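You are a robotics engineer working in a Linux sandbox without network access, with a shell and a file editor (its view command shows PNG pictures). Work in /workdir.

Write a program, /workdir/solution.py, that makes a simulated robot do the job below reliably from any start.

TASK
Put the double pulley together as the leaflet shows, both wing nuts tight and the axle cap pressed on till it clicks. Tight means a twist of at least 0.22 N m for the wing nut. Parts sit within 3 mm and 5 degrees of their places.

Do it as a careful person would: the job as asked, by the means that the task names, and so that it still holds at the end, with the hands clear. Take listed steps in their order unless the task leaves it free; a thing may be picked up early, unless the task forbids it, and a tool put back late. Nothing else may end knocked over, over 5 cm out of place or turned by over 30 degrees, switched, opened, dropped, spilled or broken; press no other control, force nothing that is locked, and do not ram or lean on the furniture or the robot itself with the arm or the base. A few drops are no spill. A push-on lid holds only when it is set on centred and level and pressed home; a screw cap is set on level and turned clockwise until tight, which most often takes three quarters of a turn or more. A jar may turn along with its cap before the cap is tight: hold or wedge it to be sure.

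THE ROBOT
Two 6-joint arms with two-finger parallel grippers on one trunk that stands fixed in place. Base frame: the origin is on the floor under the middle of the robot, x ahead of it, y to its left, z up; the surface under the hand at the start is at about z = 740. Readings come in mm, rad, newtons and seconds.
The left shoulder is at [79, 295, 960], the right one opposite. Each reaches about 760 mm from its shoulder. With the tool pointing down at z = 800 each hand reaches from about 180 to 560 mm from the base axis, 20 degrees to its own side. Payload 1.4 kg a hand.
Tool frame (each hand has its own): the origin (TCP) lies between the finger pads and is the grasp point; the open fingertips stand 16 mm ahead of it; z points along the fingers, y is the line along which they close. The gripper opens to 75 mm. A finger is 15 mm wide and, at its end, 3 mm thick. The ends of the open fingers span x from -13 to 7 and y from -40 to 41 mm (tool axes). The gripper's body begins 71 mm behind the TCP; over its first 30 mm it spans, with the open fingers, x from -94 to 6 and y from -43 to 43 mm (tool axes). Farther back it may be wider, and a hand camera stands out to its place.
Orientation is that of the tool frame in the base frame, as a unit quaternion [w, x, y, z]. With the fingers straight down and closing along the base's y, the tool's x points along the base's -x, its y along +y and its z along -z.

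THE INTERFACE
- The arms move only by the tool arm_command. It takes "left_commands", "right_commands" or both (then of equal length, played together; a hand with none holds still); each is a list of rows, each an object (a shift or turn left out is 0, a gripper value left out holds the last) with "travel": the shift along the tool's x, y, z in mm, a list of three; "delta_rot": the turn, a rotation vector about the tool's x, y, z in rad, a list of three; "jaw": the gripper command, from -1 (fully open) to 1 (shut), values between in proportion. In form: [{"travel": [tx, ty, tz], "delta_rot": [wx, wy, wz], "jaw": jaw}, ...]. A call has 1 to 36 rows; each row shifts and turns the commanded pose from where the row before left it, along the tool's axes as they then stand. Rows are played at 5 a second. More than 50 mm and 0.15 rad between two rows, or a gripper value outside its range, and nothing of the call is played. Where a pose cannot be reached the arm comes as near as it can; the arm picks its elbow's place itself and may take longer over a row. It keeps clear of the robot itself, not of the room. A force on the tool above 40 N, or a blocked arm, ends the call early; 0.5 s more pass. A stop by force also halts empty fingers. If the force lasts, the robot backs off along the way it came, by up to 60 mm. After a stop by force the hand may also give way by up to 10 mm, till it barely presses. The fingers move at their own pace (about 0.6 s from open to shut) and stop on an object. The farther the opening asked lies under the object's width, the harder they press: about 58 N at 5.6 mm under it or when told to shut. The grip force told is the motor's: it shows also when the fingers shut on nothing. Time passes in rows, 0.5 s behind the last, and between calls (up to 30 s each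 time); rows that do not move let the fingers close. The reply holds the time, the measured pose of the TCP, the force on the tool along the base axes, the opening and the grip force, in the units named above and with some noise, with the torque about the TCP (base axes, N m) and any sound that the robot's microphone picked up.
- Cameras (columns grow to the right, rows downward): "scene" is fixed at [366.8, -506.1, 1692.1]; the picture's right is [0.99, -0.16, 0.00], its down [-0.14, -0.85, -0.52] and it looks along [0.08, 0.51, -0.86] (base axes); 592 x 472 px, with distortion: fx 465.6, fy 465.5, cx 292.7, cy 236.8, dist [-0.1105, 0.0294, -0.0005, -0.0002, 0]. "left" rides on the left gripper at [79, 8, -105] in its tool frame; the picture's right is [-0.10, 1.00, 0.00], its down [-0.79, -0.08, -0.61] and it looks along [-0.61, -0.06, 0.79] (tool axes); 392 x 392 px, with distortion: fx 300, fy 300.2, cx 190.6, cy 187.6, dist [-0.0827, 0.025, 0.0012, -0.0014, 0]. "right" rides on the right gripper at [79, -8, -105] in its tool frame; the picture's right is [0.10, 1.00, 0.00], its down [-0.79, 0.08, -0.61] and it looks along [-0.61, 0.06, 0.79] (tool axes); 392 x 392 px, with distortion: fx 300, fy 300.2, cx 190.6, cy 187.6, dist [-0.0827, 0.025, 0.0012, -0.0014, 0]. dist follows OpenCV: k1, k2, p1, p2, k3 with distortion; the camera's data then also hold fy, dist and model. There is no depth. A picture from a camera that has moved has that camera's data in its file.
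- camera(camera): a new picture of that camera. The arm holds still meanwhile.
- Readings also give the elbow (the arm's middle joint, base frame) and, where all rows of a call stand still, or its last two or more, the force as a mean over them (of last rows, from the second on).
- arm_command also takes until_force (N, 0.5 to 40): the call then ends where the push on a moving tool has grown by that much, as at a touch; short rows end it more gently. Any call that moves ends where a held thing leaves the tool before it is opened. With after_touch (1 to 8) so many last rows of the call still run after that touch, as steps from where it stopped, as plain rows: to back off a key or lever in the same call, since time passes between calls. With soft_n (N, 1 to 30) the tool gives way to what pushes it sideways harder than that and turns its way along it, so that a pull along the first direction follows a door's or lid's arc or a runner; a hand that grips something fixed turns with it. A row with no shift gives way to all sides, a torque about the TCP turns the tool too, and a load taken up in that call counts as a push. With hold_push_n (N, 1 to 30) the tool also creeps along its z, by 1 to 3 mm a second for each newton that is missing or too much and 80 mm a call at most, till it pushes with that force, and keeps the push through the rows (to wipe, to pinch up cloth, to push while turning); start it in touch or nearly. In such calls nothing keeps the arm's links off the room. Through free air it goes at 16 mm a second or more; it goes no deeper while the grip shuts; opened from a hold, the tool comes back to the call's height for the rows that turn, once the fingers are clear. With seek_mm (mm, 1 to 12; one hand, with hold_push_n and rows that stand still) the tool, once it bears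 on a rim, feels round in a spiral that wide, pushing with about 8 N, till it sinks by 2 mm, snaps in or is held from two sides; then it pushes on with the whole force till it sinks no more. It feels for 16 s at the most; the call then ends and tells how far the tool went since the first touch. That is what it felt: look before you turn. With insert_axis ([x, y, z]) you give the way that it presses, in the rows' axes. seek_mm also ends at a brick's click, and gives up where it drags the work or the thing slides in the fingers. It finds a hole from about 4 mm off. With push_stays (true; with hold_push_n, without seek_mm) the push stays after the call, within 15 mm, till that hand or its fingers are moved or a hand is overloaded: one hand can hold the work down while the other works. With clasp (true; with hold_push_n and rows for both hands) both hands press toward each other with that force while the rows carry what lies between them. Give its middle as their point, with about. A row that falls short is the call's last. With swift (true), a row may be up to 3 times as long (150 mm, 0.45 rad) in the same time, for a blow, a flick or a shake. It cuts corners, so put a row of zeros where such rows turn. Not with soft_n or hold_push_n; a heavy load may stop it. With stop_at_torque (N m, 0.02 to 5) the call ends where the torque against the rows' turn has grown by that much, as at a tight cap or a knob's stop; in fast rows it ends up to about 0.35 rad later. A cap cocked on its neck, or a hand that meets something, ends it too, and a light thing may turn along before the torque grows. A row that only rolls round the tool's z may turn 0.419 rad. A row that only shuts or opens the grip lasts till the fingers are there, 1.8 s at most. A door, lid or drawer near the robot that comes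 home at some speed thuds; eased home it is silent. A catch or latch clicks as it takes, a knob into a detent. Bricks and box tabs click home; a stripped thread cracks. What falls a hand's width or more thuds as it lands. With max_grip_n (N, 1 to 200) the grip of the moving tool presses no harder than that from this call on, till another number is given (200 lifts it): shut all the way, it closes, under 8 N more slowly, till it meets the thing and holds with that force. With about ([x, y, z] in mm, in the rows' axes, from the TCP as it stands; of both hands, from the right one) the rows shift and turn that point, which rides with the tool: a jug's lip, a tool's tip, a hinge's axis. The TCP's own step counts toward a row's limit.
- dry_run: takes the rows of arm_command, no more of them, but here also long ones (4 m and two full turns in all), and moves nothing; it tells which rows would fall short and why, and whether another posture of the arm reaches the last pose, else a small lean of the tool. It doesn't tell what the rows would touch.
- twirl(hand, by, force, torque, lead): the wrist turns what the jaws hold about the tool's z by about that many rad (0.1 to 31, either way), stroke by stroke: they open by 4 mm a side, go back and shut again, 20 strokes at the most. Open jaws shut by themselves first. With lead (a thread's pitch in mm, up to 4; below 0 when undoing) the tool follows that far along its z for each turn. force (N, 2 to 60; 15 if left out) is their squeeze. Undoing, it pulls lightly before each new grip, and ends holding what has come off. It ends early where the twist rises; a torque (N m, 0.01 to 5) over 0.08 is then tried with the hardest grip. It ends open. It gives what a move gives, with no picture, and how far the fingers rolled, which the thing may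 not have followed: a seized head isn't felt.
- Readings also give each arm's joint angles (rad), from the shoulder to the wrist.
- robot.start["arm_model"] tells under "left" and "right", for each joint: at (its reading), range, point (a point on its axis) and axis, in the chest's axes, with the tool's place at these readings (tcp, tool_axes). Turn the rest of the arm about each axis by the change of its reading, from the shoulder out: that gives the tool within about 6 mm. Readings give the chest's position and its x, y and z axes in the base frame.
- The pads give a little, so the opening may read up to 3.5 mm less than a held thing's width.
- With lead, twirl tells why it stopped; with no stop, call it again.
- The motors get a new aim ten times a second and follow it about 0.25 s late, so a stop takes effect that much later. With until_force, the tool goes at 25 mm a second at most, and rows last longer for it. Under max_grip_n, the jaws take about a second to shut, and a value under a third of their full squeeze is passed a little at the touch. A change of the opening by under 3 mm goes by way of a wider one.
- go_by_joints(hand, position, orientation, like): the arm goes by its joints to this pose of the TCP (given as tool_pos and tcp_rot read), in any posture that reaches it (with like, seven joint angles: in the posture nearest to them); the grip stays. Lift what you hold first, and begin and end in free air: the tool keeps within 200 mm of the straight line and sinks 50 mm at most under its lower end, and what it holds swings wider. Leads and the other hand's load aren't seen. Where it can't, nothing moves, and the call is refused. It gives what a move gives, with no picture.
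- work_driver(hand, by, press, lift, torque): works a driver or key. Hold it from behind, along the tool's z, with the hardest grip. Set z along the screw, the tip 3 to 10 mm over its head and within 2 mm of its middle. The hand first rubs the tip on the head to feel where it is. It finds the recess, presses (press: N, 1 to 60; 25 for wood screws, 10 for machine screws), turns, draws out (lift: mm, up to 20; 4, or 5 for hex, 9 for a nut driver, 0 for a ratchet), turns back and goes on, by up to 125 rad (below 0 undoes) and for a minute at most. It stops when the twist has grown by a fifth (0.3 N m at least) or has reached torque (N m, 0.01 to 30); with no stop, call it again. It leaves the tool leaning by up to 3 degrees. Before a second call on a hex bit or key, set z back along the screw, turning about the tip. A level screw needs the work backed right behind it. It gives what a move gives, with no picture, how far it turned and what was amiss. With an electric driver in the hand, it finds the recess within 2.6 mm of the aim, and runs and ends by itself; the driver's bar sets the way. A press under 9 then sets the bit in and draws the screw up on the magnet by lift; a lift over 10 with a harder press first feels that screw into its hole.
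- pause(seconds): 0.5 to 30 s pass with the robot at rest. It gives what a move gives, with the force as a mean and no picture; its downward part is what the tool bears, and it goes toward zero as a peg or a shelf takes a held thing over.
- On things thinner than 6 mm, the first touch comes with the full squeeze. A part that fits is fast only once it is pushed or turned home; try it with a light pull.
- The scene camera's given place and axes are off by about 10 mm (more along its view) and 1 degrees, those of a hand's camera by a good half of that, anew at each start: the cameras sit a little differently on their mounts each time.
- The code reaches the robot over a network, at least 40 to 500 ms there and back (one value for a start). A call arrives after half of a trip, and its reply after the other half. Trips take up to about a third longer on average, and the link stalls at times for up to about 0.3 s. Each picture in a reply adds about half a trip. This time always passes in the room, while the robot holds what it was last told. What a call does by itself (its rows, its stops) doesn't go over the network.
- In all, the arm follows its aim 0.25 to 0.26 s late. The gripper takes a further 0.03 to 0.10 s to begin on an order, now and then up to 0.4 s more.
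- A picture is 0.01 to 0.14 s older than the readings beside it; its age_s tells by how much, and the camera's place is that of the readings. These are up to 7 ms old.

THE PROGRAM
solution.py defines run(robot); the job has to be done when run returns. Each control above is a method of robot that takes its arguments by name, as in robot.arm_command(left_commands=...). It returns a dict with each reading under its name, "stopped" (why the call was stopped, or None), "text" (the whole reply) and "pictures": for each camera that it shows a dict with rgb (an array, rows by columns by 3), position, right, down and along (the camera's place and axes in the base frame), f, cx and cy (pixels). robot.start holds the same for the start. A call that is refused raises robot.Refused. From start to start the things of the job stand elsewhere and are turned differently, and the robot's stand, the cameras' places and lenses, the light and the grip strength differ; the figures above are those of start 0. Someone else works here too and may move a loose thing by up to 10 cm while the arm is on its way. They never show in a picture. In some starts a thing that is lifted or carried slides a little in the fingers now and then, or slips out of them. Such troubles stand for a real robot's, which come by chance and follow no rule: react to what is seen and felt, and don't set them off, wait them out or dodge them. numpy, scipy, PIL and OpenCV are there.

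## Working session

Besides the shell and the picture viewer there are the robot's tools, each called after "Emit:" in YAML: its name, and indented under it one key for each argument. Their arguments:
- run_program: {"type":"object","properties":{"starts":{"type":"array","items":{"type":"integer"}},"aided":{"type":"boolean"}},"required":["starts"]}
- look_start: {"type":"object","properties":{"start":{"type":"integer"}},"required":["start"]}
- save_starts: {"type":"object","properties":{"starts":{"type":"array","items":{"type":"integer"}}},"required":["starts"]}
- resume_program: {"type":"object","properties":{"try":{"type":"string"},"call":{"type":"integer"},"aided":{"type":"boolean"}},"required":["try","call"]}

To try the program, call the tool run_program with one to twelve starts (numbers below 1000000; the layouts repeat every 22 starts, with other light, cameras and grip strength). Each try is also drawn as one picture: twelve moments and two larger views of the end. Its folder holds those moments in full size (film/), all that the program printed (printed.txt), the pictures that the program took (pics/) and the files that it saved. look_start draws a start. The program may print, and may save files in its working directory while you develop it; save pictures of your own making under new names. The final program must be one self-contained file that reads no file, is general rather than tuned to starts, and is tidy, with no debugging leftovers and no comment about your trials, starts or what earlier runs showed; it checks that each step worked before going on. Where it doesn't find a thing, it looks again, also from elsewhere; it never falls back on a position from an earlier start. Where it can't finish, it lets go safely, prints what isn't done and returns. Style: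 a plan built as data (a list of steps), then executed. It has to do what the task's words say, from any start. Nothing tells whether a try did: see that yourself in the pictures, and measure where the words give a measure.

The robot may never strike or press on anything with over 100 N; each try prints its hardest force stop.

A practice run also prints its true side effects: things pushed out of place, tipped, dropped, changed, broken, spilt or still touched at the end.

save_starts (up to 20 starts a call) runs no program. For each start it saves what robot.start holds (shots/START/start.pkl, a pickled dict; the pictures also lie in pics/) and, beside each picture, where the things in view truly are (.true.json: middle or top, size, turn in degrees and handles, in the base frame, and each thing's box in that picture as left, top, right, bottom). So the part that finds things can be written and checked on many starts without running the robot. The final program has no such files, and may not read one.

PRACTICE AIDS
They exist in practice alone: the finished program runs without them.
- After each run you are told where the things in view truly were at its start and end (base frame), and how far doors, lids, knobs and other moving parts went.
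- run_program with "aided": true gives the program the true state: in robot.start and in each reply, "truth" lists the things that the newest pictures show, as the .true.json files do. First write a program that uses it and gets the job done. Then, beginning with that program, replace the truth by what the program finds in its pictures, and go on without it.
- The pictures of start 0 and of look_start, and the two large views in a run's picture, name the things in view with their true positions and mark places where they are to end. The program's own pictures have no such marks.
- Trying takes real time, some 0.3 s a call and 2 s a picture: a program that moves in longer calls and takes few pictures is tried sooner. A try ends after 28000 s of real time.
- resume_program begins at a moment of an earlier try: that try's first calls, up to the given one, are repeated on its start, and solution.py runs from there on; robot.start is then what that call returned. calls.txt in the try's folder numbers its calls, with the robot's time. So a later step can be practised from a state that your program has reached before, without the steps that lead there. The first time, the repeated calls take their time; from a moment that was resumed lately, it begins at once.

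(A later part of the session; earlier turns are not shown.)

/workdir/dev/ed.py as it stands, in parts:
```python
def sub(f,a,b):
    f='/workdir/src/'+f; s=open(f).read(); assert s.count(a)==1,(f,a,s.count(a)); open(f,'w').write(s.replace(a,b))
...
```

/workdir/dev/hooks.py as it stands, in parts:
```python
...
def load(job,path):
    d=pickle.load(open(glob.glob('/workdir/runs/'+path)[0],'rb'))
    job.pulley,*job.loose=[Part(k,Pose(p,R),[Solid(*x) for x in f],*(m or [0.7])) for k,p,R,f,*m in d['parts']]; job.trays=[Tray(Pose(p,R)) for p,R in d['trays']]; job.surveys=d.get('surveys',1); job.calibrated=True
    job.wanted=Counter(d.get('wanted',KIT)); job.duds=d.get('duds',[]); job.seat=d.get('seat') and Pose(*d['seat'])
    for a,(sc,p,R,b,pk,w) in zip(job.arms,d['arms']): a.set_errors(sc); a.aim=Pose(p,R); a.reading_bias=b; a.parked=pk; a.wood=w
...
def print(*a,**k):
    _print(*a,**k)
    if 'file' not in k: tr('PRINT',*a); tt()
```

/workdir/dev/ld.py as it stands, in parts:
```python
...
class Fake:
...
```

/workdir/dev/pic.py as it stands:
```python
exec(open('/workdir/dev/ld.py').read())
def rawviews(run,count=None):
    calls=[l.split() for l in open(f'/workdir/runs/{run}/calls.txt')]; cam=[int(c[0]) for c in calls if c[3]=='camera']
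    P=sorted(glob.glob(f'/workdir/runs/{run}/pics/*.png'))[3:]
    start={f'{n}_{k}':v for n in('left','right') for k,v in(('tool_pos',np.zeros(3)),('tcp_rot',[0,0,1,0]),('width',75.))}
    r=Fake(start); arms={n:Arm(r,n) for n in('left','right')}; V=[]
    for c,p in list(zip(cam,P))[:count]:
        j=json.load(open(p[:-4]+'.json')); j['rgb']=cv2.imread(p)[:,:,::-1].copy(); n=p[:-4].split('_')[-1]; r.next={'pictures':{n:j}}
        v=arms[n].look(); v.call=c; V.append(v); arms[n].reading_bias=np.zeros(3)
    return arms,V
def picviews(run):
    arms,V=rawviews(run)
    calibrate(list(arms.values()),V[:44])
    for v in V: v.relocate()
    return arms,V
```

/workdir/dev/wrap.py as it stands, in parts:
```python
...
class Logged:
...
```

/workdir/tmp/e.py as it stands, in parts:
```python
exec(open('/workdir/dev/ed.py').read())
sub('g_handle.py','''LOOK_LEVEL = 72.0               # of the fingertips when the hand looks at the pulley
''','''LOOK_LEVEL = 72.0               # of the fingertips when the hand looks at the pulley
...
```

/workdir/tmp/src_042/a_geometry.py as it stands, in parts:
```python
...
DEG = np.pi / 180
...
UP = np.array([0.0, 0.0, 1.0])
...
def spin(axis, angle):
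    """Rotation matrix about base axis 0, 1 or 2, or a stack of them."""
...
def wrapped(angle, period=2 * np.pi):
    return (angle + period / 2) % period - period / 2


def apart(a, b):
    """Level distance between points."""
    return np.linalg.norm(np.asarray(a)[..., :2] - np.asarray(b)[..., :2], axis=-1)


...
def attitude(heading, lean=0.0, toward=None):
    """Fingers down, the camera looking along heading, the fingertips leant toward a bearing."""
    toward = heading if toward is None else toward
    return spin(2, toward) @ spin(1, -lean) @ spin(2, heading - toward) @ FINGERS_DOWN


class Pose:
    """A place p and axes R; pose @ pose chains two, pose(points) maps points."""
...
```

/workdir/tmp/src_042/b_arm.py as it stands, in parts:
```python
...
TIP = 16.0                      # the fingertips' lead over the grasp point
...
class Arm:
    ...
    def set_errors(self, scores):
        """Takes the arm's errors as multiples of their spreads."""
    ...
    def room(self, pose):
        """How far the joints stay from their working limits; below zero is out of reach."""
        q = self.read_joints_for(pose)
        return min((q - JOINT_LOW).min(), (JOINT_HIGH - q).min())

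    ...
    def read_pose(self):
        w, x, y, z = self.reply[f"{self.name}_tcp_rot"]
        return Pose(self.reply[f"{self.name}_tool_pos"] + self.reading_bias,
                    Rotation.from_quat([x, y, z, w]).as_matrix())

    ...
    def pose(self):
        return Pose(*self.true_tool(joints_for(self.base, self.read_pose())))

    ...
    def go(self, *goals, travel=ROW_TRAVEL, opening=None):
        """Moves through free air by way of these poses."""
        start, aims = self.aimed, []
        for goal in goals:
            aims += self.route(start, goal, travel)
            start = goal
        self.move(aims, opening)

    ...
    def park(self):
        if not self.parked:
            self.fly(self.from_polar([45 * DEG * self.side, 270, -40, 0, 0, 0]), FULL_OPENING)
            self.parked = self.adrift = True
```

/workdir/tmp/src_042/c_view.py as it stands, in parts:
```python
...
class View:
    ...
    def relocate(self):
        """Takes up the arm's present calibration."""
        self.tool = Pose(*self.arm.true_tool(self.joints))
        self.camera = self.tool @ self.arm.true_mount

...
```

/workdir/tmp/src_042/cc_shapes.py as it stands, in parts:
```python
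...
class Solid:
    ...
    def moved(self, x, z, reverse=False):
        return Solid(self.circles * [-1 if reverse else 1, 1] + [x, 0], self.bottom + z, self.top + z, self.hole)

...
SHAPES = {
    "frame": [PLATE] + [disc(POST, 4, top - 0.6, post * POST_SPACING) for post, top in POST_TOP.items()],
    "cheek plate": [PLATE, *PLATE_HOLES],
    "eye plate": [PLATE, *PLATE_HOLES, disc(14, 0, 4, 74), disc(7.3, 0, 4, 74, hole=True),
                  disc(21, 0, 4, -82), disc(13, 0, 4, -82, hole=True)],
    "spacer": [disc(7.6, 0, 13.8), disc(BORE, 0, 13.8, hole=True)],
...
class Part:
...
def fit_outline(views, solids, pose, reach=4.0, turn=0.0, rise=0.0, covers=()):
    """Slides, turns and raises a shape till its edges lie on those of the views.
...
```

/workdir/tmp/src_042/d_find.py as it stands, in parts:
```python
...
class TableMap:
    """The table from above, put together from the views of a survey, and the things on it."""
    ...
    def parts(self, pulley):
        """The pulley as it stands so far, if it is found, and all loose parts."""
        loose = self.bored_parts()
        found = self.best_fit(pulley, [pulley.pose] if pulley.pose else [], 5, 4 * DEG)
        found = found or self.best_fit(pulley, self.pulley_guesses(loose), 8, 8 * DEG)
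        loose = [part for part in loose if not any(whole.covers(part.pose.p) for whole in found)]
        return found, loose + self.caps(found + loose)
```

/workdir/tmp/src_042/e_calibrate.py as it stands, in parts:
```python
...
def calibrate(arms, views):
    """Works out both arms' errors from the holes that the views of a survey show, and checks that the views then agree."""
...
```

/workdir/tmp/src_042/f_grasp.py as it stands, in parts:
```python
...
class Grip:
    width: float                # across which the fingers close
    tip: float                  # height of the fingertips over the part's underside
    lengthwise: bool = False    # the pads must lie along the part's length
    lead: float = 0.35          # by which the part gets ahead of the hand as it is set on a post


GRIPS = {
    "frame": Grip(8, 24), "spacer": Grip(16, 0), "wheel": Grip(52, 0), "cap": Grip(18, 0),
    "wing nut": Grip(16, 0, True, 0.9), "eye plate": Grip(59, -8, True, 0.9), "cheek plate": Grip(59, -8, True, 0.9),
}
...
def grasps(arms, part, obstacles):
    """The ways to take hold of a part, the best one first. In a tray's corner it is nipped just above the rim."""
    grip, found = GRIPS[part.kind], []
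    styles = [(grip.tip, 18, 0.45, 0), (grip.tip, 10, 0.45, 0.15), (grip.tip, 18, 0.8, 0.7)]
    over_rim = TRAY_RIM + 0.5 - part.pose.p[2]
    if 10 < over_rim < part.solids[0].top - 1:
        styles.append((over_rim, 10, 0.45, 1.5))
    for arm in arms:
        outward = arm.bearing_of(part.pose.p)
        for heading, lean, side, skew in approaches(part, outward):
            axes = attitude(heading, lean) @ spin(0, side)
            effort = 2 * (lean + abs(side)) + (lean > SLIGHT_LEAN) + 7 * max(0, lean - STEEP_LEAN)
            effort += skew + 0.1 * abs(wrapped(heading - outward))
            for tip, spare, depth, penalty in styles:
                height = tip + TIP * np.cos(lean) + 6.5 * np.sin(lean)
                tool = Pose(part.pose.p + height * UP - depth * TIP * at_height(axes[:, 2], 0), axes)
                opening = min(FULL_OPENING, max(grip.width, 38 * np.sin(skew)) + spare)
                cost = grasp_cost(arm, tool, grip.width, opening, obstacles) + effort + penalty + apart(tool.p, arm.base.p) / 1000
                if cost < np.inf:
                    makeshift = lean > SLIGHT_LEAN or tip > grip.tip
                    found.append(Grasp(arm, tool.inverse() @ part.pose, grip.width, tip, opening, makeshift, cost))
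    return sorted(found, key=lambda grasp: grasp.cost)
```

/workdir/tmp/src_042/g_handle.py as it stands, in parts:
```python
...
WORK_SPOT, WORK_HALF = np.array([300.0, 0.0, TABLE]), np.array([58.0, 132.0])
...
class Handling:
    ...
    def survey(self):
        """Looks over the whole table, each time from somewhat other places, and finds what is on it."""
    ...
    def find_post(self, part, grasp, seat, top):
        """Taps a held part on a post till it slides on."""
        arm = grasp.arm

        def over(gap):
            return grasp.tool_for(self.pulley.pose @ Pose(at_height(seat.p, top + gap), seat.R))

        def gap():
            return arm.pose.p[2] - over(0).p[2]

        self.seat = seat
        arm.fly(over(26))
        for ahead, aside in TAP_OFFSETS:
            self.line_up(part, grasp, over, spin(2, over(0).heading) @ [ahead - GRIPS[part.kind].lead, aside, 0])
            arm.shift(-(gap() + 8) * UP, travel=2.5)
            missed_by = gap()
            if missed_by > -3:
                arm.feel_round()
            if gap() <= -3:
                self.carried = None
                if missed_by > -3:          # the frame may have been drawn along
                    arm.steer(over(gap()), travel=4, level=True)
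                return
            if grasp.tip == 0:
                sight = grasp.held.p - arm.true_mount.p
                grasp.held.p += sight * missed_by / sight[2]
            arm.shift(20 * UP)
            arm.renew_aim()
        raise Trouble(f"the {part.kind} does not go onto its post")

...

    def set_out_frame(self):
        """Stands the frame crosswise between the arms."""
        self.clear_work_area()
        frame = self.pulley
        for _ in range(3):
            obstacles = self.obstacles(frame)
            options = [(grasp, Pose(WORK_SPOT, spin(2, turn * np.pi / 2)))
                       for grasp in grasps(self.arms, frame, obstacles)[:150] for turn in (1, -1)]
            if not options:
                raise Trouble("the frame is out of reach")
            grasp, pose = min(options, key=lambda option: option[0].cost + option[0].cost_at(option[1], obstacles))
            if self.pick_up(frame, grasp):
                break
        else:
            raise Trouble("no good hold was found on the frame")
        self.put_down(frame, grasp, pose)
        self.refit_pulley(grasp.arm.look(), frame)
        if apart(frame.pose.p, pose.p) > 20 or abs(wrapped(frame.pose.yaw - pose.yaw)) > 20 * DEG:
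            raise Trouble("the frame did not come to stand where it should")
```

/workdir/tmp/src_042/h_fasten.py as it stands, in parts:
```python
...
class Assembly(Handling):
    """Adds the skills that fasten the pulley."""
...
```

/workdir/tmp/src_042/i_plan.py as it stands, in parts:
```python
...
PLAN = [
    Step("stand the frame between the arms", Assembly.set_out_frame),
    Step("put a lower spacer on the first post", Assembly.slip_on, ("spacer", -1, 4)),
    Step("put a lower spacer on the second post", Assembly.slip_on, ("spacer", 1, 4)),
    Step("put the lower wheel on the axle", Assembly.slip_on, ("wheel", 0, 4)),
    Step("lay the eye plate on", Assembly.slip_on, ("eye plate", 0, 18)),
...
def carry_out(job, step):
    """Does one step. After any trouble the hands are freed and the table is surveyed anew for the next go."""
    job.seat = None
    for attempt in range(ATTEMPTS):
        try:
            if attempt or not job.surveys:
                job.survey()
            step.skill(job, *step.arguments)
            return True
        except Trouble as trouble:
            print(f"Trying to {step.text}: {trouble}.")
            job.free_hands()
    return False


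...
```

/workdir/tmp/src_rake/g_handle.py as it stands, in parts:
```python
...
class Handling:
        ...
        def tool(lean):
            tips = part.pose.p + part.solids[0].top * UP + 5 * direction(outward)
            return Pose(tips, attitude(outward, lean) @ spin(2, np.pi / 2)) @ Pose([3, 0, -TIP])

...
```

View /workdir/runs/042_start120/film.png

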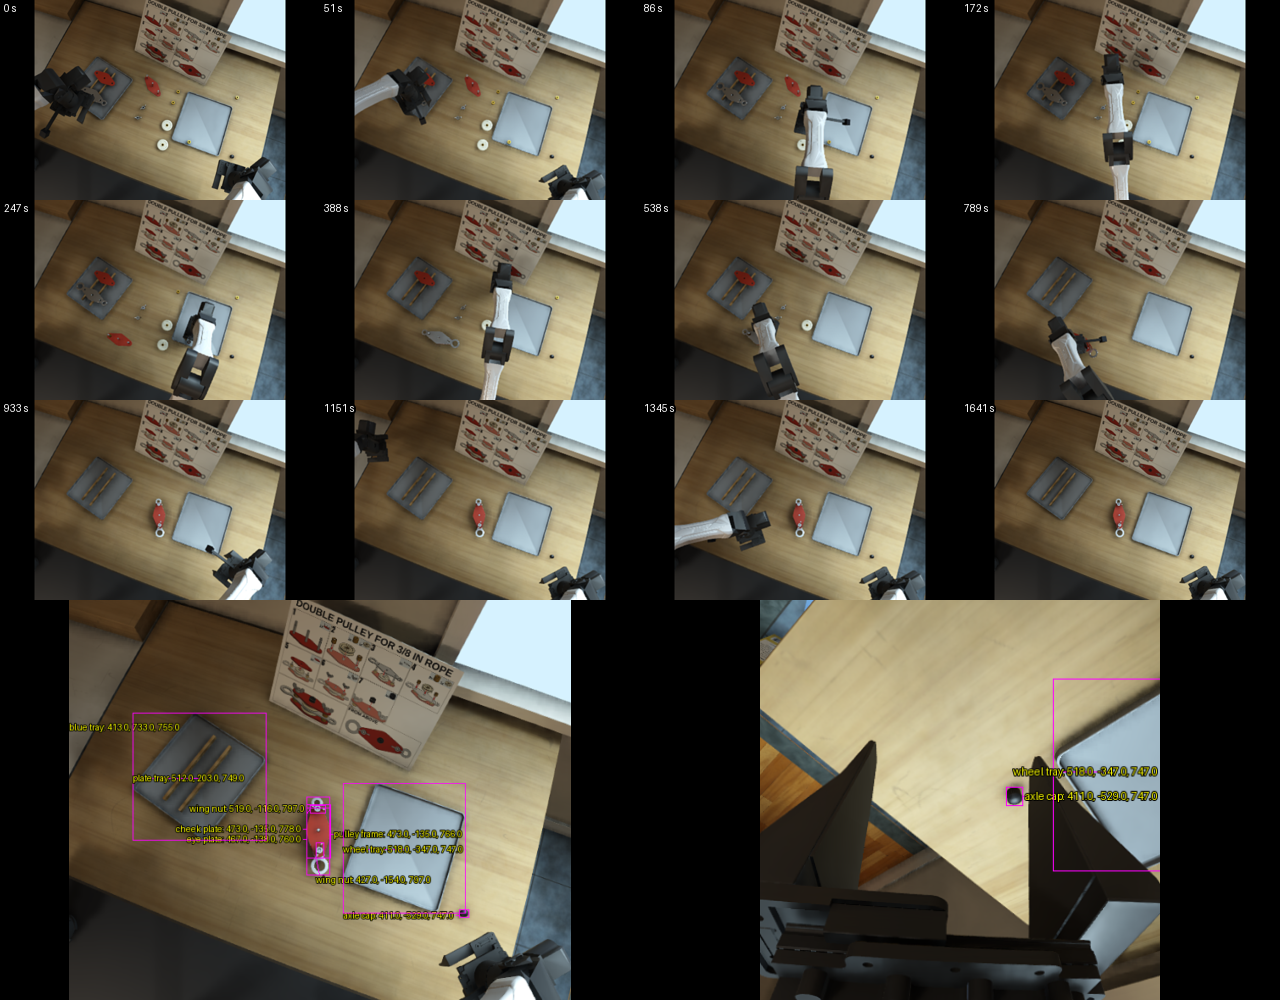

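```bash
cd /workdir; mkdir -p tmp/final_042; cp solution.py tmp/final_042/; cat > dev/y6.py <<'EOF'
import glob,cv2,numpy as np,sys
run=sys.argv[1]
calls=[l.split() for l in open(f'runs/{run}/calls.txt')]; cam=[int(c[0]) for c in calls if c[3]=='camera']
P=sorted(glob.glob(f'runs/{run}/pics/*.png'),key=lambda f:int(f.split('/')[-1].split('_')[0]))[3:]
side=[p.split('_')[-1][0] for p in P]; s=''.join(side); print(s)
i=s.index('l'*22+'r'*22,44); ims=[]; print(i)
for k in list(range(i-8,i))+list(range(i+44,i+52)):
    p=P[k]; im=cv2.imread(p); im=(255*(im/255.)**0.75).astype(np.uint8); cv2.putText(im,str(cam[k])+' '+side[k],(5,22),0,0.8,(0,255,255),2); ims.append(im[:300])
cv2.imwrite('tmp/m.png',np.vstack([np.hstack(ims[i:i+4]) for i in range(0,16,4)]))
EOF
python dev/y6.py 042_start120; head -3 runs/042_start120/calls.txt
```

```text
llllllllllllllllllllllrrrrrrrrrrrrrrrrrrrrrrrrrrrrrrrrrrrrrrrlllrrrrrrrrrrrrrrrrrlllrrrrrrrrrrrrrrrllllllllllllllllllllllrrrrrrrrrrrrrrrrrrrrrrrrllllllllllllllllllllllrrrrrrrrrrrrrrrrrrrrrrrllllllllllllllllllllllrrrrrrrrrrrrrrrrrrrrrrrllllllllllllllllllllllrrrrrrrrrrrrrrrrrrrrrrrllllllllllllllllllllllrrrrrrrrrrrrrrrrrrrrrrr
99
1 2.6 s arm_command
2 9.1 s arm_command
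3 9.2 s camera
```

View /workdir/tmp/m.png

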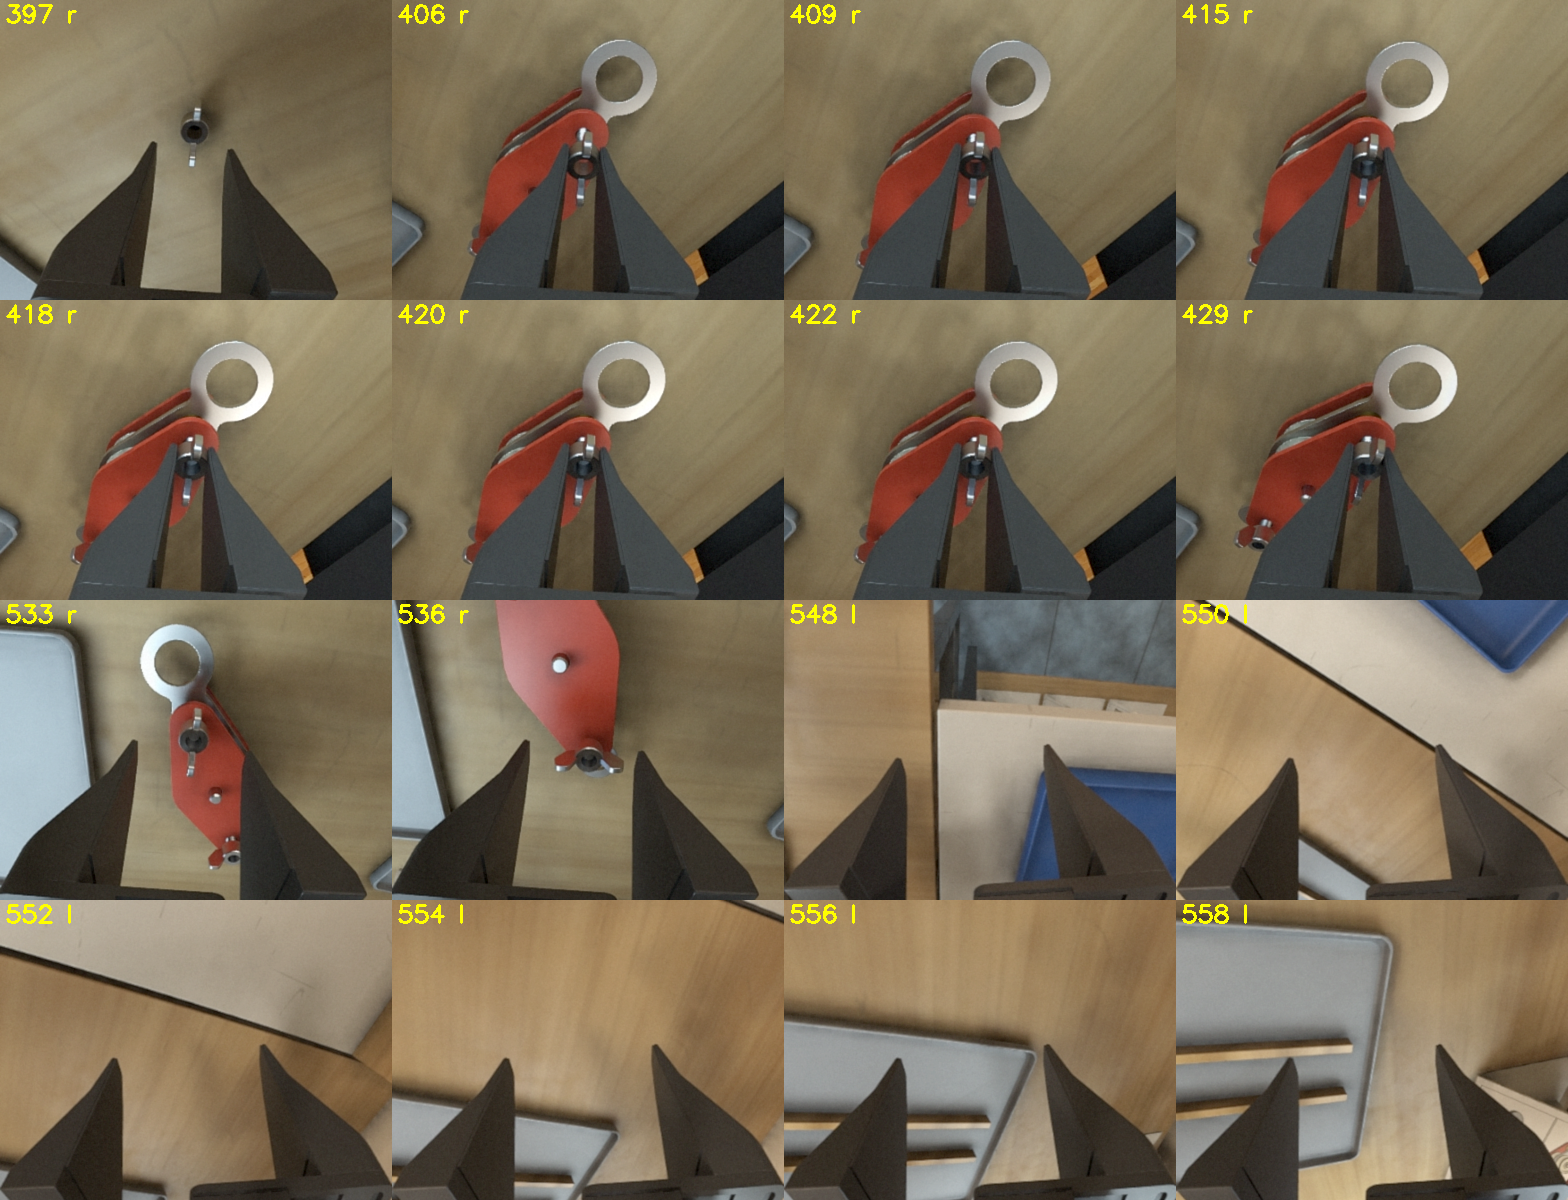

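```bash
cd /workdir; sed -n 396,445p runs/042_start120/calls.txt | awk '{printf "%s:%s:%s ",$1,$2,$4}'; echo; cat dev/taps.py; ls dev/*.py | xargs grep -l "ck_385" ; grep -n "find_post\|feel_round" runs/035_start62/trace.txt | tail -12
```

```text
396:705.0:arm_command 397:705.1:camera 398:707.3:arm_command 399:709.1:arm_command 400:711.0:arm_command 401:712.8:arm_command 402:717.3:arm_command 403:725.1:arm_command 404:725.9:arm_command 405:727.2:arm_command 406:727.3:camera 407:728.6:arm_command 408:729.6:arm_command 409:729.8:camera 410:731.9:arm_command 411:748.7:arm_command 412:750.1:arm_command 413:751.0:go_by_joints 414:752.0:arm_command 415:752.1:camera 416:756.5:arm_command 417:757.5:arm_command 418:757.6:camera 419:758.9:arm_command 420:759.0:camera 421:760.5:arm_command 422:760.6:camera 423:762.0:arm_command 424:764.0:arm_command 425:781.7:arm_command 426:783.1:arm_command 427:784.0:go_by_joints 428:785.3:arm_command 429:785.4:camera 430:789.4:arm_command 431:794.0:arm_command 432:795.8:arm_command 433:797.1:arm_command 434:798.1:arm_command 435:799.0:arm_command 436:800.1:arm_command 437:801.3:arm_command 438:802.7:arm_command 439:803.6:go_by_joints 440:808.5:arm_command 441:810.9:arm_command 442:811.0:camera 443:814.1:arm_command 444:814.2:camera 445:816.4:arm_command 
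import sys,glob,re
for d in sorted(glob.glob(f'/workdir/runs/{sys.argv[1]}_*'),key=lambda d:int(d.split('start')[-1])):
    T=open(d+'/trace.txt').read().split('\n'); out=[]
    for l in T:
        m=re.match(r'\[(\d+).*?\] find_post (.*?) (left|right) held',l)
        if m: out.append([m.group(2),m.group(3)[0],m.group(1),0])
        if '] line_up' in l and out: out[-1][-1]+=1
    print(d.split('/')[-1],*[f'{k}/{a}@{c}:{n}' for k,a,c,n in out if n>int(sys.argv[2])])
dev/far3.py
dev/x14.py
404:[369 789s] feel_round
405:[370 803s]       r feel_round 2 [302.98  -0.16 780.9 ] h-3.0 lag [0. 0. 0.] F [ 0.5 -0.4 -1.3] Mz 0.0 w 50.8 stopped in row 2 (right hand): it sank and bears again, or is held from two sides; the commanded pose is now t 
425:[386 843s] find_post cheek plate left held [0.03 0.   5.52] lean 0 cost 0.66 52.0
439:[398 872s]       l find_post 5 [299.19   3.62 790.99] h-89.9 lag [-0.39 -0.64 -0.88] F [ 0.6  0.  -0.8] Mz 0.03 w 57.8  
517:[508 1098s] find_post wing nut left held [ 0.57  0.   15.97] lean 0 cost 0.46 52.0
535:[521 1119s]       l find_post 5 [300.96 -48.12 803.52] h14.8 lag [-0.55  0.62  3.44] F [ 0.1 -0.1  0.7] Mz -0.03 w 14.8  
557:[537 1158s] find_post wing nut right held [ 0.02  0.   15.98] lean 0 cost 0.50 52.0
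574:[549 1180s]       r find_post 5 [300.44  51.16 808.97] h-233.5 lag [-1.7   2.7   9.95] F [0.3 1.2 4.8] Mz -0.02 w 14.8  
575:[549 1180s] feel_round
576:[550 1197s]       r feel_round 2 [301.37  49.22 804.04] h-233.9 lag [-0.8   0.8   5.05] F [-0.5  0.1  5. ] Mz -0.02 w 14.8  
755:[710 1657s] find_post cap right held [-0.35  0.   16.08] lean 0 cost 0.30 48.0
773:[723 1680s]       r find_post 5 [300.16  -1.15 798.7 ] h-6.8 lag [-2.55  0.19  2.61] F [0.2 1.  1.6] Mz -0.03 w 16.6  
```

```bash
cd /workdir; cat > dev/y7.py <<'EOF'
exec(open('/workdir/dev/pic.py').read())
run='042_start120'; arms,V=rawviews(run,99); calibrate(list(arms.values()),V[:44])
for v in V: v.relocate()
T=TableMap(V[:44]); f,loose=T.parts(Part('frame'))
pickle.dump(([ (a.scores,a.wood) for a in arms.values()],[(t.pose.p,t.pose.R) for t in T.trays],[(p.kind,p.pose.p,p.pose.R,[],p.merit) for p in loose]),open('tmp/s120.pkl','wb'))
for v in V[84:]: print(v.call,v.arm.name,v.tool.p,round(np.degrees(v.tool.heading),1))
print([(p.kind,p.pose.p.round()) for p in loose])
EOF
time python dev/y7.py
```

```text
367 right [ 446.9  -185.95  790.8 ] 56.1
370 right [304.33   4.16 812.65] -7.1
380 right [304.62   4.83 804.29] -7.3
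383 right [304.35   5.66 804.62] -7.0
385 right [306.02   6.16 804.42] -7.0
391 left [559.56 198.11 801.1 ] 76.0
394 left [374.7    7.65 811.58] -93.8
397 left [306.11   6.49 815.88] -93.8
406 right [431.9  -40.97 791.26] -36.1
409 right [432.49 -40.33 791.14] -246.9
415 right [307.37  56.22 818.15] -234.9
418 right [312.05  56.27 810.21] -234.2
420 right [311.24  56.11 809.37] -234.1
422 right [310.73  55.96 829.49] -23.8
429 right [489.   -45.54 792.33] -48.0
[('eye plate', array([456., 214., 758.])), ('cheek plate', array([560., 197., 758.])), ('wing nut', array([431., -40., 740.])), ('spacer', array([ 564., -176.,  740.])), ('spacer', array([ 628., -180.,  740.])), ('wheel', array([ 446., -186.,  740.])), ('wheel', array([ 352., -200.,  740.])), ('spacer', array([ 706., -474.,  740.])), ('spacer', array([ 407., -314.,  744.])), ('cap', array([ 381., -414.,  740.])), ('cap', array([ 381., -382.,  740.])), ('cap', array([ 414., -528.,  740.])), ('cap', array([412., 206., 744.])), ('cap', array([ 437., -219.,  740.])), ('cap', array([ 456., -219.,  740.])), ('cap', array([490., 190., 744.])), ('cap', array([589., 314., 740.])), ('cap', array([594., 165., 744.])), ('cap', array([597., 222., 744.])), ('cap', array([646., 300., 740.]))]
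real	0m42.981s
user	0m43.005s
sys	0m4.470s
```

```bash
cd /workdir; sed -i "s#P=sorted(glob.glob(f'/workdir/runs/{run}/pics/\*.png'))\[3:\]#P=sorted(glob.glob(f'/workdir/runs/{run}/pics/*.png'),key=lambda f:int(f.split('/')[-1].split('_')[0]))[3:]#" dev/pic.py
cat >> dev/y7.py <<'EOF'
by={v.call:v for v in V}
pul=Part('frame',Pose([305,5,740],spin(2,-90*DEG)))
def add(kind,x,z,rev=False): pul.fitted+= [s.moved(x,z,rev) for s in SHAPES[kind]]
for p in(-1,1): add('spacer',p*50,4); add('spacer',p*50,22)
add('wheel',0,4); add('wheel',0,22); add('cheek plate',0,36); add('eye plate',0,18,False)
job=Assembly(arms['left'].robot)
for v in V[88:]:
    if v.call>=389 and v.call!=397:
        out=[]
        for yaw in (90,-90):
            p,s=max((fit_outline([v],pul.solids,Pose([305+dx,5+dy,740],spin(2,yaw*DEG)),5,6*DEG,1.5) for dx in(-6,0,6) for dy in (-6,0,6)),key=lambda f:f[1]); out.append((s,p.p,np.degrees(p.yaw)))
        print(v.call,max(out,key=lambda o:o[0]))
EOF
python dev/y7.py > tmp/y7.txt & 
python - <<'EOF'
import glob,re
import numpy as np
for d in sorted(glob.glob('/workdir/runs/03[56]_*')):
    T=open(d+'/trace.txt').read().split('\n'); on=False; out=[]
    for l in T:
        m=re.match(r'\[(\d+).*?\] find_post (.*?) (left|right) held \[(.*?)\]',l)
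        if m:
            on=m.group(2)=='wing nut'
            if on: out.append('|'); held=None
        if not on: continue
        m=re.search(r'fit frame \[(.*?)\].*s=([\d.]+)',l)
        if m: fz=float(m.group(1).split()[2]); fs=m.group(2)
        m=re.search(r'fit wing nut \[(.*?)\]',l)
        if m: nz=float(m.group(1).split()[2]); rel=tz-nz
        m=re.search(r'\]       [lr] (\w+) (\d+) \[(.*?)\]',l)
        if m:
            tz=float(m.group(3).split()[2])
            if m.group(1) in('find_post','feel_round'): out.append(f'{m.group(1)[:2]}{tz-rel-fz-52:.1f}'+(f'(s{fs})' if m.group(1)=='find_post' else ''))
            if m.group(1)=='start_nut': on=False
    print(d[-2:],*out)
EOF
wait; cat tmp/y7.txt
```

```text
62 | fi-3.7(s0.57) | fi0.2(s0.56) fe-4.7
63 | fi0.4(s0.61) fe0.6 fi9.8(s0.61) fi-4.5(s0.60) | fi-4.8(s0.62)
64 | fi-3.5(s0.55) | fi-2.8(s0.61) fe-2.3 fi-0.8(s0.61) fi4.0(s0.62) fe4.3 fi11.8(s0.62) fi-3.3(s0.62)
65 | fi0.1(s0.58) fe-4.1 | fi0.6(s0.56) fe0.5 fi7.4(s0.56) fi0.1(s0.56) fe-3.9
66 | fi-4.4(s0.61) | fi-4.2(s0.57)
67 | fi-4.0(s0.59) | fi-4.2(s0.54)
68 | fi-5.0(s0.58) | fi0.7(s0.63) fe0.3 fi5.5(s0.63) fi-4.6(s0.63)
69 | fi0.7(s0.60) fe0.1 fi6.5(s0.60) fi-4.5(s0.59) | fi1.0(s0.59) fe-3.7
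70 | fi-0.4(s0.55) fe-0.5 fi7.3(s0.55) fi-0.7(s0.56) fe-0.7 fi7.6(s0.56) fi-0.7(s0.55) fe-4.5 | fi-3.5(s0.57)
71 | fi-0.5(s0.56) fe-5.1 | fi1.6(s0.56) fe-3.4
72 | fi-3.8(s0.62) | fi-4.2(s0.56)
73 | fi-3.8(s0.60) | | fi-4.5(s0.55)
74 | fi-0.2(s0.57) fe-4.4 | fi-3.3(s0.61)
75 | fi1.6(s0.62) fe-2.9 | fi0.3(s0.56) fe-3.7
76 | fi-4.8(s0.59) | fi0.6(s0.56) fe0.8 fi9.8(s0.56) fi0.8(s0.56) fe0.9 fi9.9(s0.56) fi-0.2(s0.57) fe-0.2 fi7.4(s0.57) fi-0.4(s0.56) fe-0.1 fi8.9(s0.56) fi-3.9(s0.56)
77 | fi-3.8(s0.61) | fi-4.6(s0.59)
78 | fi1.1(s0.57) fe1.7 fi8.8(s0.57) fi0.9(s0.58) fe0.7 fi9.5(s0.58) fi0.2(s0.59) fe0.1 fi8.3(s0.59) fi-0.4(s0.57) fe-0.5 fi7.8(s0.57) fi-4.6(s0.57) | fi0.5(s0.61) fe-4.2
79 | fi-4.2(s0.58) | fi-3.9(s0.59)
80 | fi0.9(s0.60) fe-3.5 | fi0.8(s0.57) fe0.5 fi3.8(s0.57) fi-0.1(s0.56) fe-3.8
81 | fi-1.8(s0.61) fe-5.8 | fi-4.2(s0.59)
82 | fi-3.1(s0.60) | fi-4.1(s0.60)
83 | fi-4.1(s0.58) | fi-0.8(s0.61) fe-5.2
84 | fi0.3(s0.56) fe-4.5 | fi-4.5(s0.56)
85 | fi-4.2(s0.60) | fi-4.4(s0.57)
367 right [431.71 -40.67 791.09] -36.0
370 right [432.46 -40.06 791.02] -246.8
380 right [307.5   56.31 818.21] -234.8
383 right [312.16  56.35 810.25] -234.1
385 right [311.34  56.19 809.41] -234.0
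391 right [310.73  56.06 829.49] -23.7
394 right [488.71 -45.17 791.95] -47.8
397 right [490.14 -47.04 790.18] -32.2
406 right [302.55 -44.95 817.52] -243.2
409 right [300.56 -43.42 808.01] -244.1
415 right [296.74 -46.23 814.55] -244.0
418 right [293.32 -42.61 812.97] -243.2
420 right [292.08 -40.73 812.88] -242.6
422 right [290.55 -38.55 813.21] -242.0
429 right [288.01 -41.07 820.61] -246.5
[('eye plate', array([456., 214., 758.])), ('cheek plate', array([560., 196., 758.])), ('wing nut', array([431., -41., 740.])), ('spacer', array([ 627., -180.,  740.])), ('wheel', array([ 446., -186.,  740.])), ('spacer', array([ 563., -176.,  740.])), ('wing nut', array([489., -46., 740.])), ('spacer', array([ 705., -473.,  740.])), ('wheel', array([ 351., -199.,  740.])), ('spacer', array([ 407., -312.,  744.])), ('cap', array([ 413., -524.,  740.])), ('cap', array([411., 209., 744.])), ('cap', array([ 435., -219.,  740.])), ('cap', array([ 456., -218.,  740.])), ('cap', array([492., 190., 744.])), ('cap', array([585., 313., 740.])), ('cap', array([594., 168., 744.])), ('cap', array([596., 226., 744.]))]
391 (np.float64(0.4774560441386205), array([306.93,   6.47, 738.5 ]), np.float64(85.14135243693345))
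394 (np.float64(0.0), array([289.35,  -0.67, 738.5 ]), np.float64(83.53849963262283))
406 (np.float64(0.4357951058768842), array([304.7 ,   6.71, 738.5 ]), np.float64(85.87599330557582))
409 (np.float64(0.4520794397500038), array([304.27,   7.11, 738.5 ]), np.float64(85.65894032165875))
415 (np.float64(0.3444390436077652), array([299.22,   3.93, 740.8 ]), np.float64(83.80007630554852))
418 (np.float64(0.34800324863142756), array([297.61,  10.41, 739.3 ]), np.float64(83.53849963262283))
420 (np.float64(0.3503002984076297), array([295.45,   8.5 , 741.4 ]), np.float64(84.02826021171775))
422 (np.float64(0.35616813377009326), array([296.76,  15.93, 740.4 ]), np.float64(83.53849963262283))
429 (np.float64(0.3226304992795224), array([300.92,   8.9 , 738.7 ]), np.float64(89.25979367023156))
```

```bash
cd /workdir; python - <<'EOF'
exec(open('dev/ed.py').read())
sub('f_grasp.py',"""    lead: float = 0.35          # by which the part gets ahead of the hand as it is set on a post
""","""    lead: float = 0.35          # by which the part gets ahead of the hand as it is set on a post
    sink: float = 3.0           # so far under a post's top it must get to count as being on the post
""")
sub('f_grasp.py',"""    "frame": Grip(8, 24), "spacer": Grip(16, 0), "wheel": Grip(52, 0), "cap": Grip(18, 0),
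    "wing nut": Grip(16, 0, True, 0.9),""","""    "frame": Grip(8, 24), "stack": Grip(8, 41.5), "spacer": Grip(16, 0), "wheel": Grip(52, 0), "cap": Grip(18, 0),
    "wing nut": Grip(16, 0, True, 0.9, 1.9),""")
sub('f_grasp.py',"""    grip, found = GRIPS[part.kind], []""","""    grip, found = GRIPS["stack" if part.fitted else part.kind], []""")
sub('g_handle.py',"""        arm = grasp.arm

        def over(gap):""","""        arm, grip = grasp.arm, GRIPS[part.kind]

        def over(gap):""")
sub('g_handle.py',"[ahead - GRIPS[part.kind].lead, aside, 0]","[ahead - grip.lead, aside, 0]")
sub('g_handle.py',"""            if gap() <= -3:
""","""            if gap() <= max(-grip.sink, missed_by - 3.5 if missed_by < 2.5 else -np.inf):
""")
sub('g_handle.py',"max(-grip.sink, missed_by - 3.5 if missed_by < 2.5 else -np.inf)","-grip.sink")
sub('g_handle.py',"""    def set_out_frame(self):
        \"\"\"Stands the frame crosswise between the arms.\"\"\"
""","""    def stands_within(self, distance, angle):
        \"\"\"Whether the frame is that near to its place between the arms.\"\"\"
        pose = self.pulley.pose
        return apart(pose.p, WORK_SPOT) < distance and abs(wrapped(pose.yaw - np.pi / 2, np.pi)) < angle

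    def set_out_frame(self):
        \"\"\"Carries the frame by its axle, with all that is on it, and stands it crosswise between the arms.\"\"\"
""")
sub('g_handle.py',"if apart(frame.pose.p, pose.p) > 20 or abs(wrapped(frame.pose.yaw - pose.yaw)) > 20 * DEG:","if not self.stands_within(20, 20 * DEG):")
sub('i_plan.py',"""                job.survey()
""","""                job.survey()
                if job.pulley.fitted and not job.stands_within(35, 30 * DEG):
                    job.set_out_frame()
""")
sub('i_plan.py','''"""Does one step. After any trouble the hands are freed and the table is surveyed anew for the next go."""''','''"""Does one step. After any trouble the hands are freed, the table is surveyed anew and a strayed pulley is fetched back."""''')
EOF
diff -r tmp/src_042 src
cat > dev/x15.py <<'EOF'
def run(robot):
    global ROBOT
    ROBOT=robot=Logged(robot); job=Assembly(robot)
    arms,trays,loose=pickle.load(open('/workdir/tmp/s120.pkl','rb'))
    for a,(sc,w) in zip(job.arms,arms): a.set_errors(sc); a.wood=w; a.aim=a.read_pose(); a.adrift=True
    job.calibrated=True; job.surveys=0; job.arms[0].parked=True
    pul=job.pulley; pul.pose=Pose([305,5,740],spin(2,86*DEG))
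    def add(kind,x,z,rev=False): pul.fitted+=[s.moved(x,z,rev) for s in SHAPES[kind]]
    for p in(-1,1): add('spacer',p*50,4); add('spacer',p*50,22)
    add('wheel',0,4); add('wheel',0,22); add('cheek plate',0,36); add('eye plate',0,18,False)
    job.wanted=Counter({'cap':1})
    for step in PLAN[11:]:
        if not carry_out(job,step): break
    for arm in job.arms: arm.park()
EOF
dev/mk.sh dev/x15.py
python - <<'EOF'
import glob,re,collections
import numpy as np
S=collections.defaultdict(list)
for d in sorted(glob.glob('/workdir/runs/03[56]_*')):
    T=open(d+'/trace.txt').read().split('\n'); kind=None; last=None
    for l in T:
        m=re.match(r'\[(\d+).*?\] find_post (.*?) (left|right) held \[(.*?)\].* ([\d.]+)$',l)
        if m: kind=m.group(2); top=float(m.group(5))
        if not kind: continue
        m=re.search(r'fit frame \[(.*?)\].*s=([\d.]+)',l)
        if m: fz=float(m.group(1).split()[2])
        m=re.search(r'fit '+kind+r' \[(.*?)\]',l)
        if m: nz=float(m.group(1).split()[2]); rel=tz-nz
        m=re.search(r'\]       [lr] (\w+) (\d+) \[(.*?)\]',l)
        if m:
            tz=float(m.group(3).split()[2])
            if m.group(1)=='feel_round' or m.group(1)=='find_post' and last=='steer': S[kind].append(tz-rel-fz-top)
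            last=m.group(1)
for k,v in S.items(): print(k,np.histogram(v,np.arange(-10,4))[0], np.sort([x for x in v if -4.5<x<-1]).round(1))
EOF
cat > dev/y8.py <<'EOF'
exec(open('/workdir/dev/ld.py').read())
start={f'{n}_{k}':v for n in('left','right') for k,v in(('tool_pos',np.zeros(3)),('tcp_rot',[0,0,1,0]),('width',75.))}
job=Assembly(Fake(start))
for dx,dy,dt in [(0,0,0),(35,0,0),(-35,0,0),(0,35,0),(0,-35,0),(0,0,30),(0,0,-30),(25,25,30),(25,25,-30),(25,-25,30),(25,-25,-30),(-25,25,30),(-25,-25,30),(-25,25,-30),(-25,-25,-30)]:
    P=Pose(WORK_SPOT+[dx,dy,0],spin(2,(90+dt)*DEG)); out=[]
    for end,arm in((1,job.arms[0]),(-1,job.arms[1])):
        inward=P.yaw+(np.pi if end>0 else 0); tips=P([end*80,0,12])
        out.append([round(min(arm.room(Pose(tips, attitude(inward, lean * DEG)) @ Pose([0, 0, -TIP])+h*UP) for h in(0,40)),2) for lean in(51,47)])
    print(dx,dy,dt,np.array(out).ravel())
EOF
python dev/y8.py
```

```text
diff -r tmp/src_042/f_grasp.py src/f_grasp.py
10a11
>     sink: float = 3.0           # so far under a post's top it must get to count as being on the post
14,15c15,16
<     "frame": Grip(8, 24), "spacer": Grip(16, 0), "wheel": Grip(52, 0), "cap": Grip(18, 0),
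<     "wing nut": Grip(16, 0, True, 0.9), "eye plate": Grip(59, -8, True, 0.9), "cheek plate": Grip(59, -8, True, 0.9),
---
>     "frame": Grip(8, 24), "stack": Grip(8, 41.5), "spacer": Grip(16, 0), "wheel": Grip(52, 0), "cap": Grip(18, 0),
>     "wing nut": Grip(16, 0, True, 0.9, 1.9), "eye plate": Grip(59, -8, True, 0.9), "cheek plate": Grip(59, -8, True, 0.9),
81c82
<     grip, found = GRIPS[part.kind], []
---
>     grip, found = GRIPS["stack" if part.fitted else part.kind], []
diff -r tmp/src_042/g_handle.py src/g_handle.py
268c268
<         arm = grasp.arm
---
>         arm, grip = grasp.arm, GRIPS[part.kind]
279c279
<             self.line_up(part, grasp, over, spin(2, over(0).heading) @ [ahead - GRIPS[part.kind].lead, aside, 0])
---
>             self.line_up(part, grasp, over, spin(2, over(0).heading) @ [ahead - grip.lead, aside, 0])
284c284
<             if gap() <= -3:
---
>             if gap() <= -grip.sink:
359a360,364
>     def stands_within(self, distance, angle):
>         """Whether the frame is that near to its place between the arms."""
>         pose = self.pulley.pose
>         return apart(pose.p, WORK_SPOT) < distance and abs(wrapped(pose.yaw - np.pi / 2, np.pi)) < angle
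> 
361c366
<         """Stands the frame crosswise between the arms."""
---
>         """Carries the frame by its axle, with all that is on it, and stands it crosswise between the arms."""
377c382
<         if apart(frame.pose.p, pose.p) > 20 or abs(wrapped(frame.pose.yaw - pose.yaw)) > 20 * DEG:
---
>         if not self.stands_within(20, 20 * DEG):
diff -r tmp/src_042/i_plan.py src/i_plan.py
33c33
<     """Does one step. After any trouble the hands are freed and the table is surveyed anew for the next go."""
---
>     """Does one step. After any trouble the hands are freed, the table is surveyed anew and a strayed pulley is fetched back."""
38a39,40
>                 if job.pulley.fitted and not job.stands_within(35, 30 * DEG):
>                     job.set_out_frame()
spacer [ 0  9 21 22 19 10  0  5  0  2  7  2  1] [-4.5 -4.1 -3.  -2.8 -2.6 -2.1 -2.1]
wheel [ 0  1 13 14  4  4  3  0  0  1  0  5  7] [-4.5 -4.4 -3.7 -3.4 -3.1]
eye plate [1 0 2 5 2 0 2 1 6 4 1 0 0] [-3.7 -3.4 -2.9 -1.7 -1.5 -1.4 -1.3 -1.1 -1. ]
cheek plate [0 1 3 4 2 2 4 2 2 4 0 0 0] [-4.2 -4.2 -4.  -3.8 -3.5 -3.2 -2.2 -2.  -1.7 -1. ]
wing nut [ 0  0  0  0  4 25 18  3  1 15 26  4  0] [-4.5 -4.5 -4.4 -4.4 -4.4 -4.2 -4.2 -4.2 -4.2 -4.2 -4.2 -4.2 -4.1 -4.1
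 -4.1 -4.  -3.9 -3.9 -3.9 -3.8 -3.8 -3.8 -3.8 -3.7 -3.7 -3.7 -3.5 -3.5
 -3.5 -3.4 -3.3 -3.3 -3.1 -2.9 -2.8 -2.3 -1.8]
cap [ 0  0  0  3 16  5  0  0  0  0  1  3  0] []
0 0 0 [0.46 0.49 0.46 0.49]
35 0 0 [0.62 0.64 0.62 0.64]
-35 0 0 [0.32 0.35 0.32 0.35]
0 35 0 [0.45 0.47 0.5  0.54]
0 -35 0 [0.5  0.54 0.45 0.47]
0 0 30 [0.09 0.14 0.19 0.25]
0 0 -30 [0.19 0.25 0.09 0.14]
25 25 30 [0.11 0.16 0.24 0.29]
25 25 -30 [0.06 0.12 0.23 0.28]
25 -25 30 [0.23 0.28 0.06 0.12]
25 -25 -30 [0.24 0.29 0.11 0.16]
-25 25 30 [-0.05  0.    0.33  0.38]
-25 -25 30 [0.09 0.14 0.12 0.19]
-25 25 -30 [0.12 0.19 0.09 0.14]
-25 -25 -30 [ 0.33  0.38 -0.05  0.  ]
```

```bash
cd /workdir; sed -i 's/stands_within(35, 30 \* DEG)/stands_within(30, 25 * DEG)/' src/i_plan.py; dev/mk.sh dev/x15.py
```

```text
(no output)
```

Emit:
resume_program:
  try: "042_start120"
  call: 438

```text
start 120: the program ran to its end; ended at 1346 s after 279 calls; force stops 1, the hardest at 40 N; side effects: none; picture: runs/043_start120/film.png
truly, at the start (base frame, mm): pulley frame middle [613.0, -49.0, 766.0], turned 54.0 degrees; pulley wheel middle [350.0, -198.0, 746.0], turned -4.0 degrees; cheek plate middle [561.0, 195.0, 760.0], turned -104.0 degrees; eye plate middle [460.0, 222.0, 760.0], turned -104.0 degrees; brass spacer middle [704.0, -475.0, 747.0], turned 147.0 degrees; brass spacer middle [406.0, -312.0, 751.0], turned 68.0 degrees; pulley wheel middle [446.0, -186.0, 746.0], turned 16.0 degrees; brass spacer middle [563.0, -177.0, 747.0], turned 157.0 degrees; brass spacer middle [627.0, -182.0, 747.0], turned -86.0 degrees; wing nut middle [489.0, -46.0, 750.0], turned 148.0 degrees; wing nut middle [431.0, -40.0, 750.0], turned 113.0 degrees; axle cap middle [411.0, -529.0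, 747.0], turned -48.0 degrees; plate tray middle [512.0, 203.0, 749.0], turned -104.0 degrees; wheel tray middle [518.0, -347.0, 747.0], turned -90.0 degrees
truly, at the end (base frame, mm): pulley frame middle [298.0, 3.0, 766.0], turned 86.0 degrees; cheek plate middle [298.0, 3.0, 778.0], turned 86.0 degrees; eye plate middle [298.0, -4.0, 760.0], turned 87.0 degrees; wing nut middle [295.0, -47.0, 790.0], turned 157.0 degrees; wing nut middle [302.0, 53.0, 790.0], turned -35.0 degrees; axle cap middle [298.0, 3.0, 788.0], turned -22.0 degrees; blue tray middle [413.0, 733.0, 755.0], turned -90.0 degrees; wheel tray middle [518.0, -347.0, 747.0], turned -90.0 degrees; plate tray middle [512.0, 203.0, 749.0], turned -104.0 degrees
```

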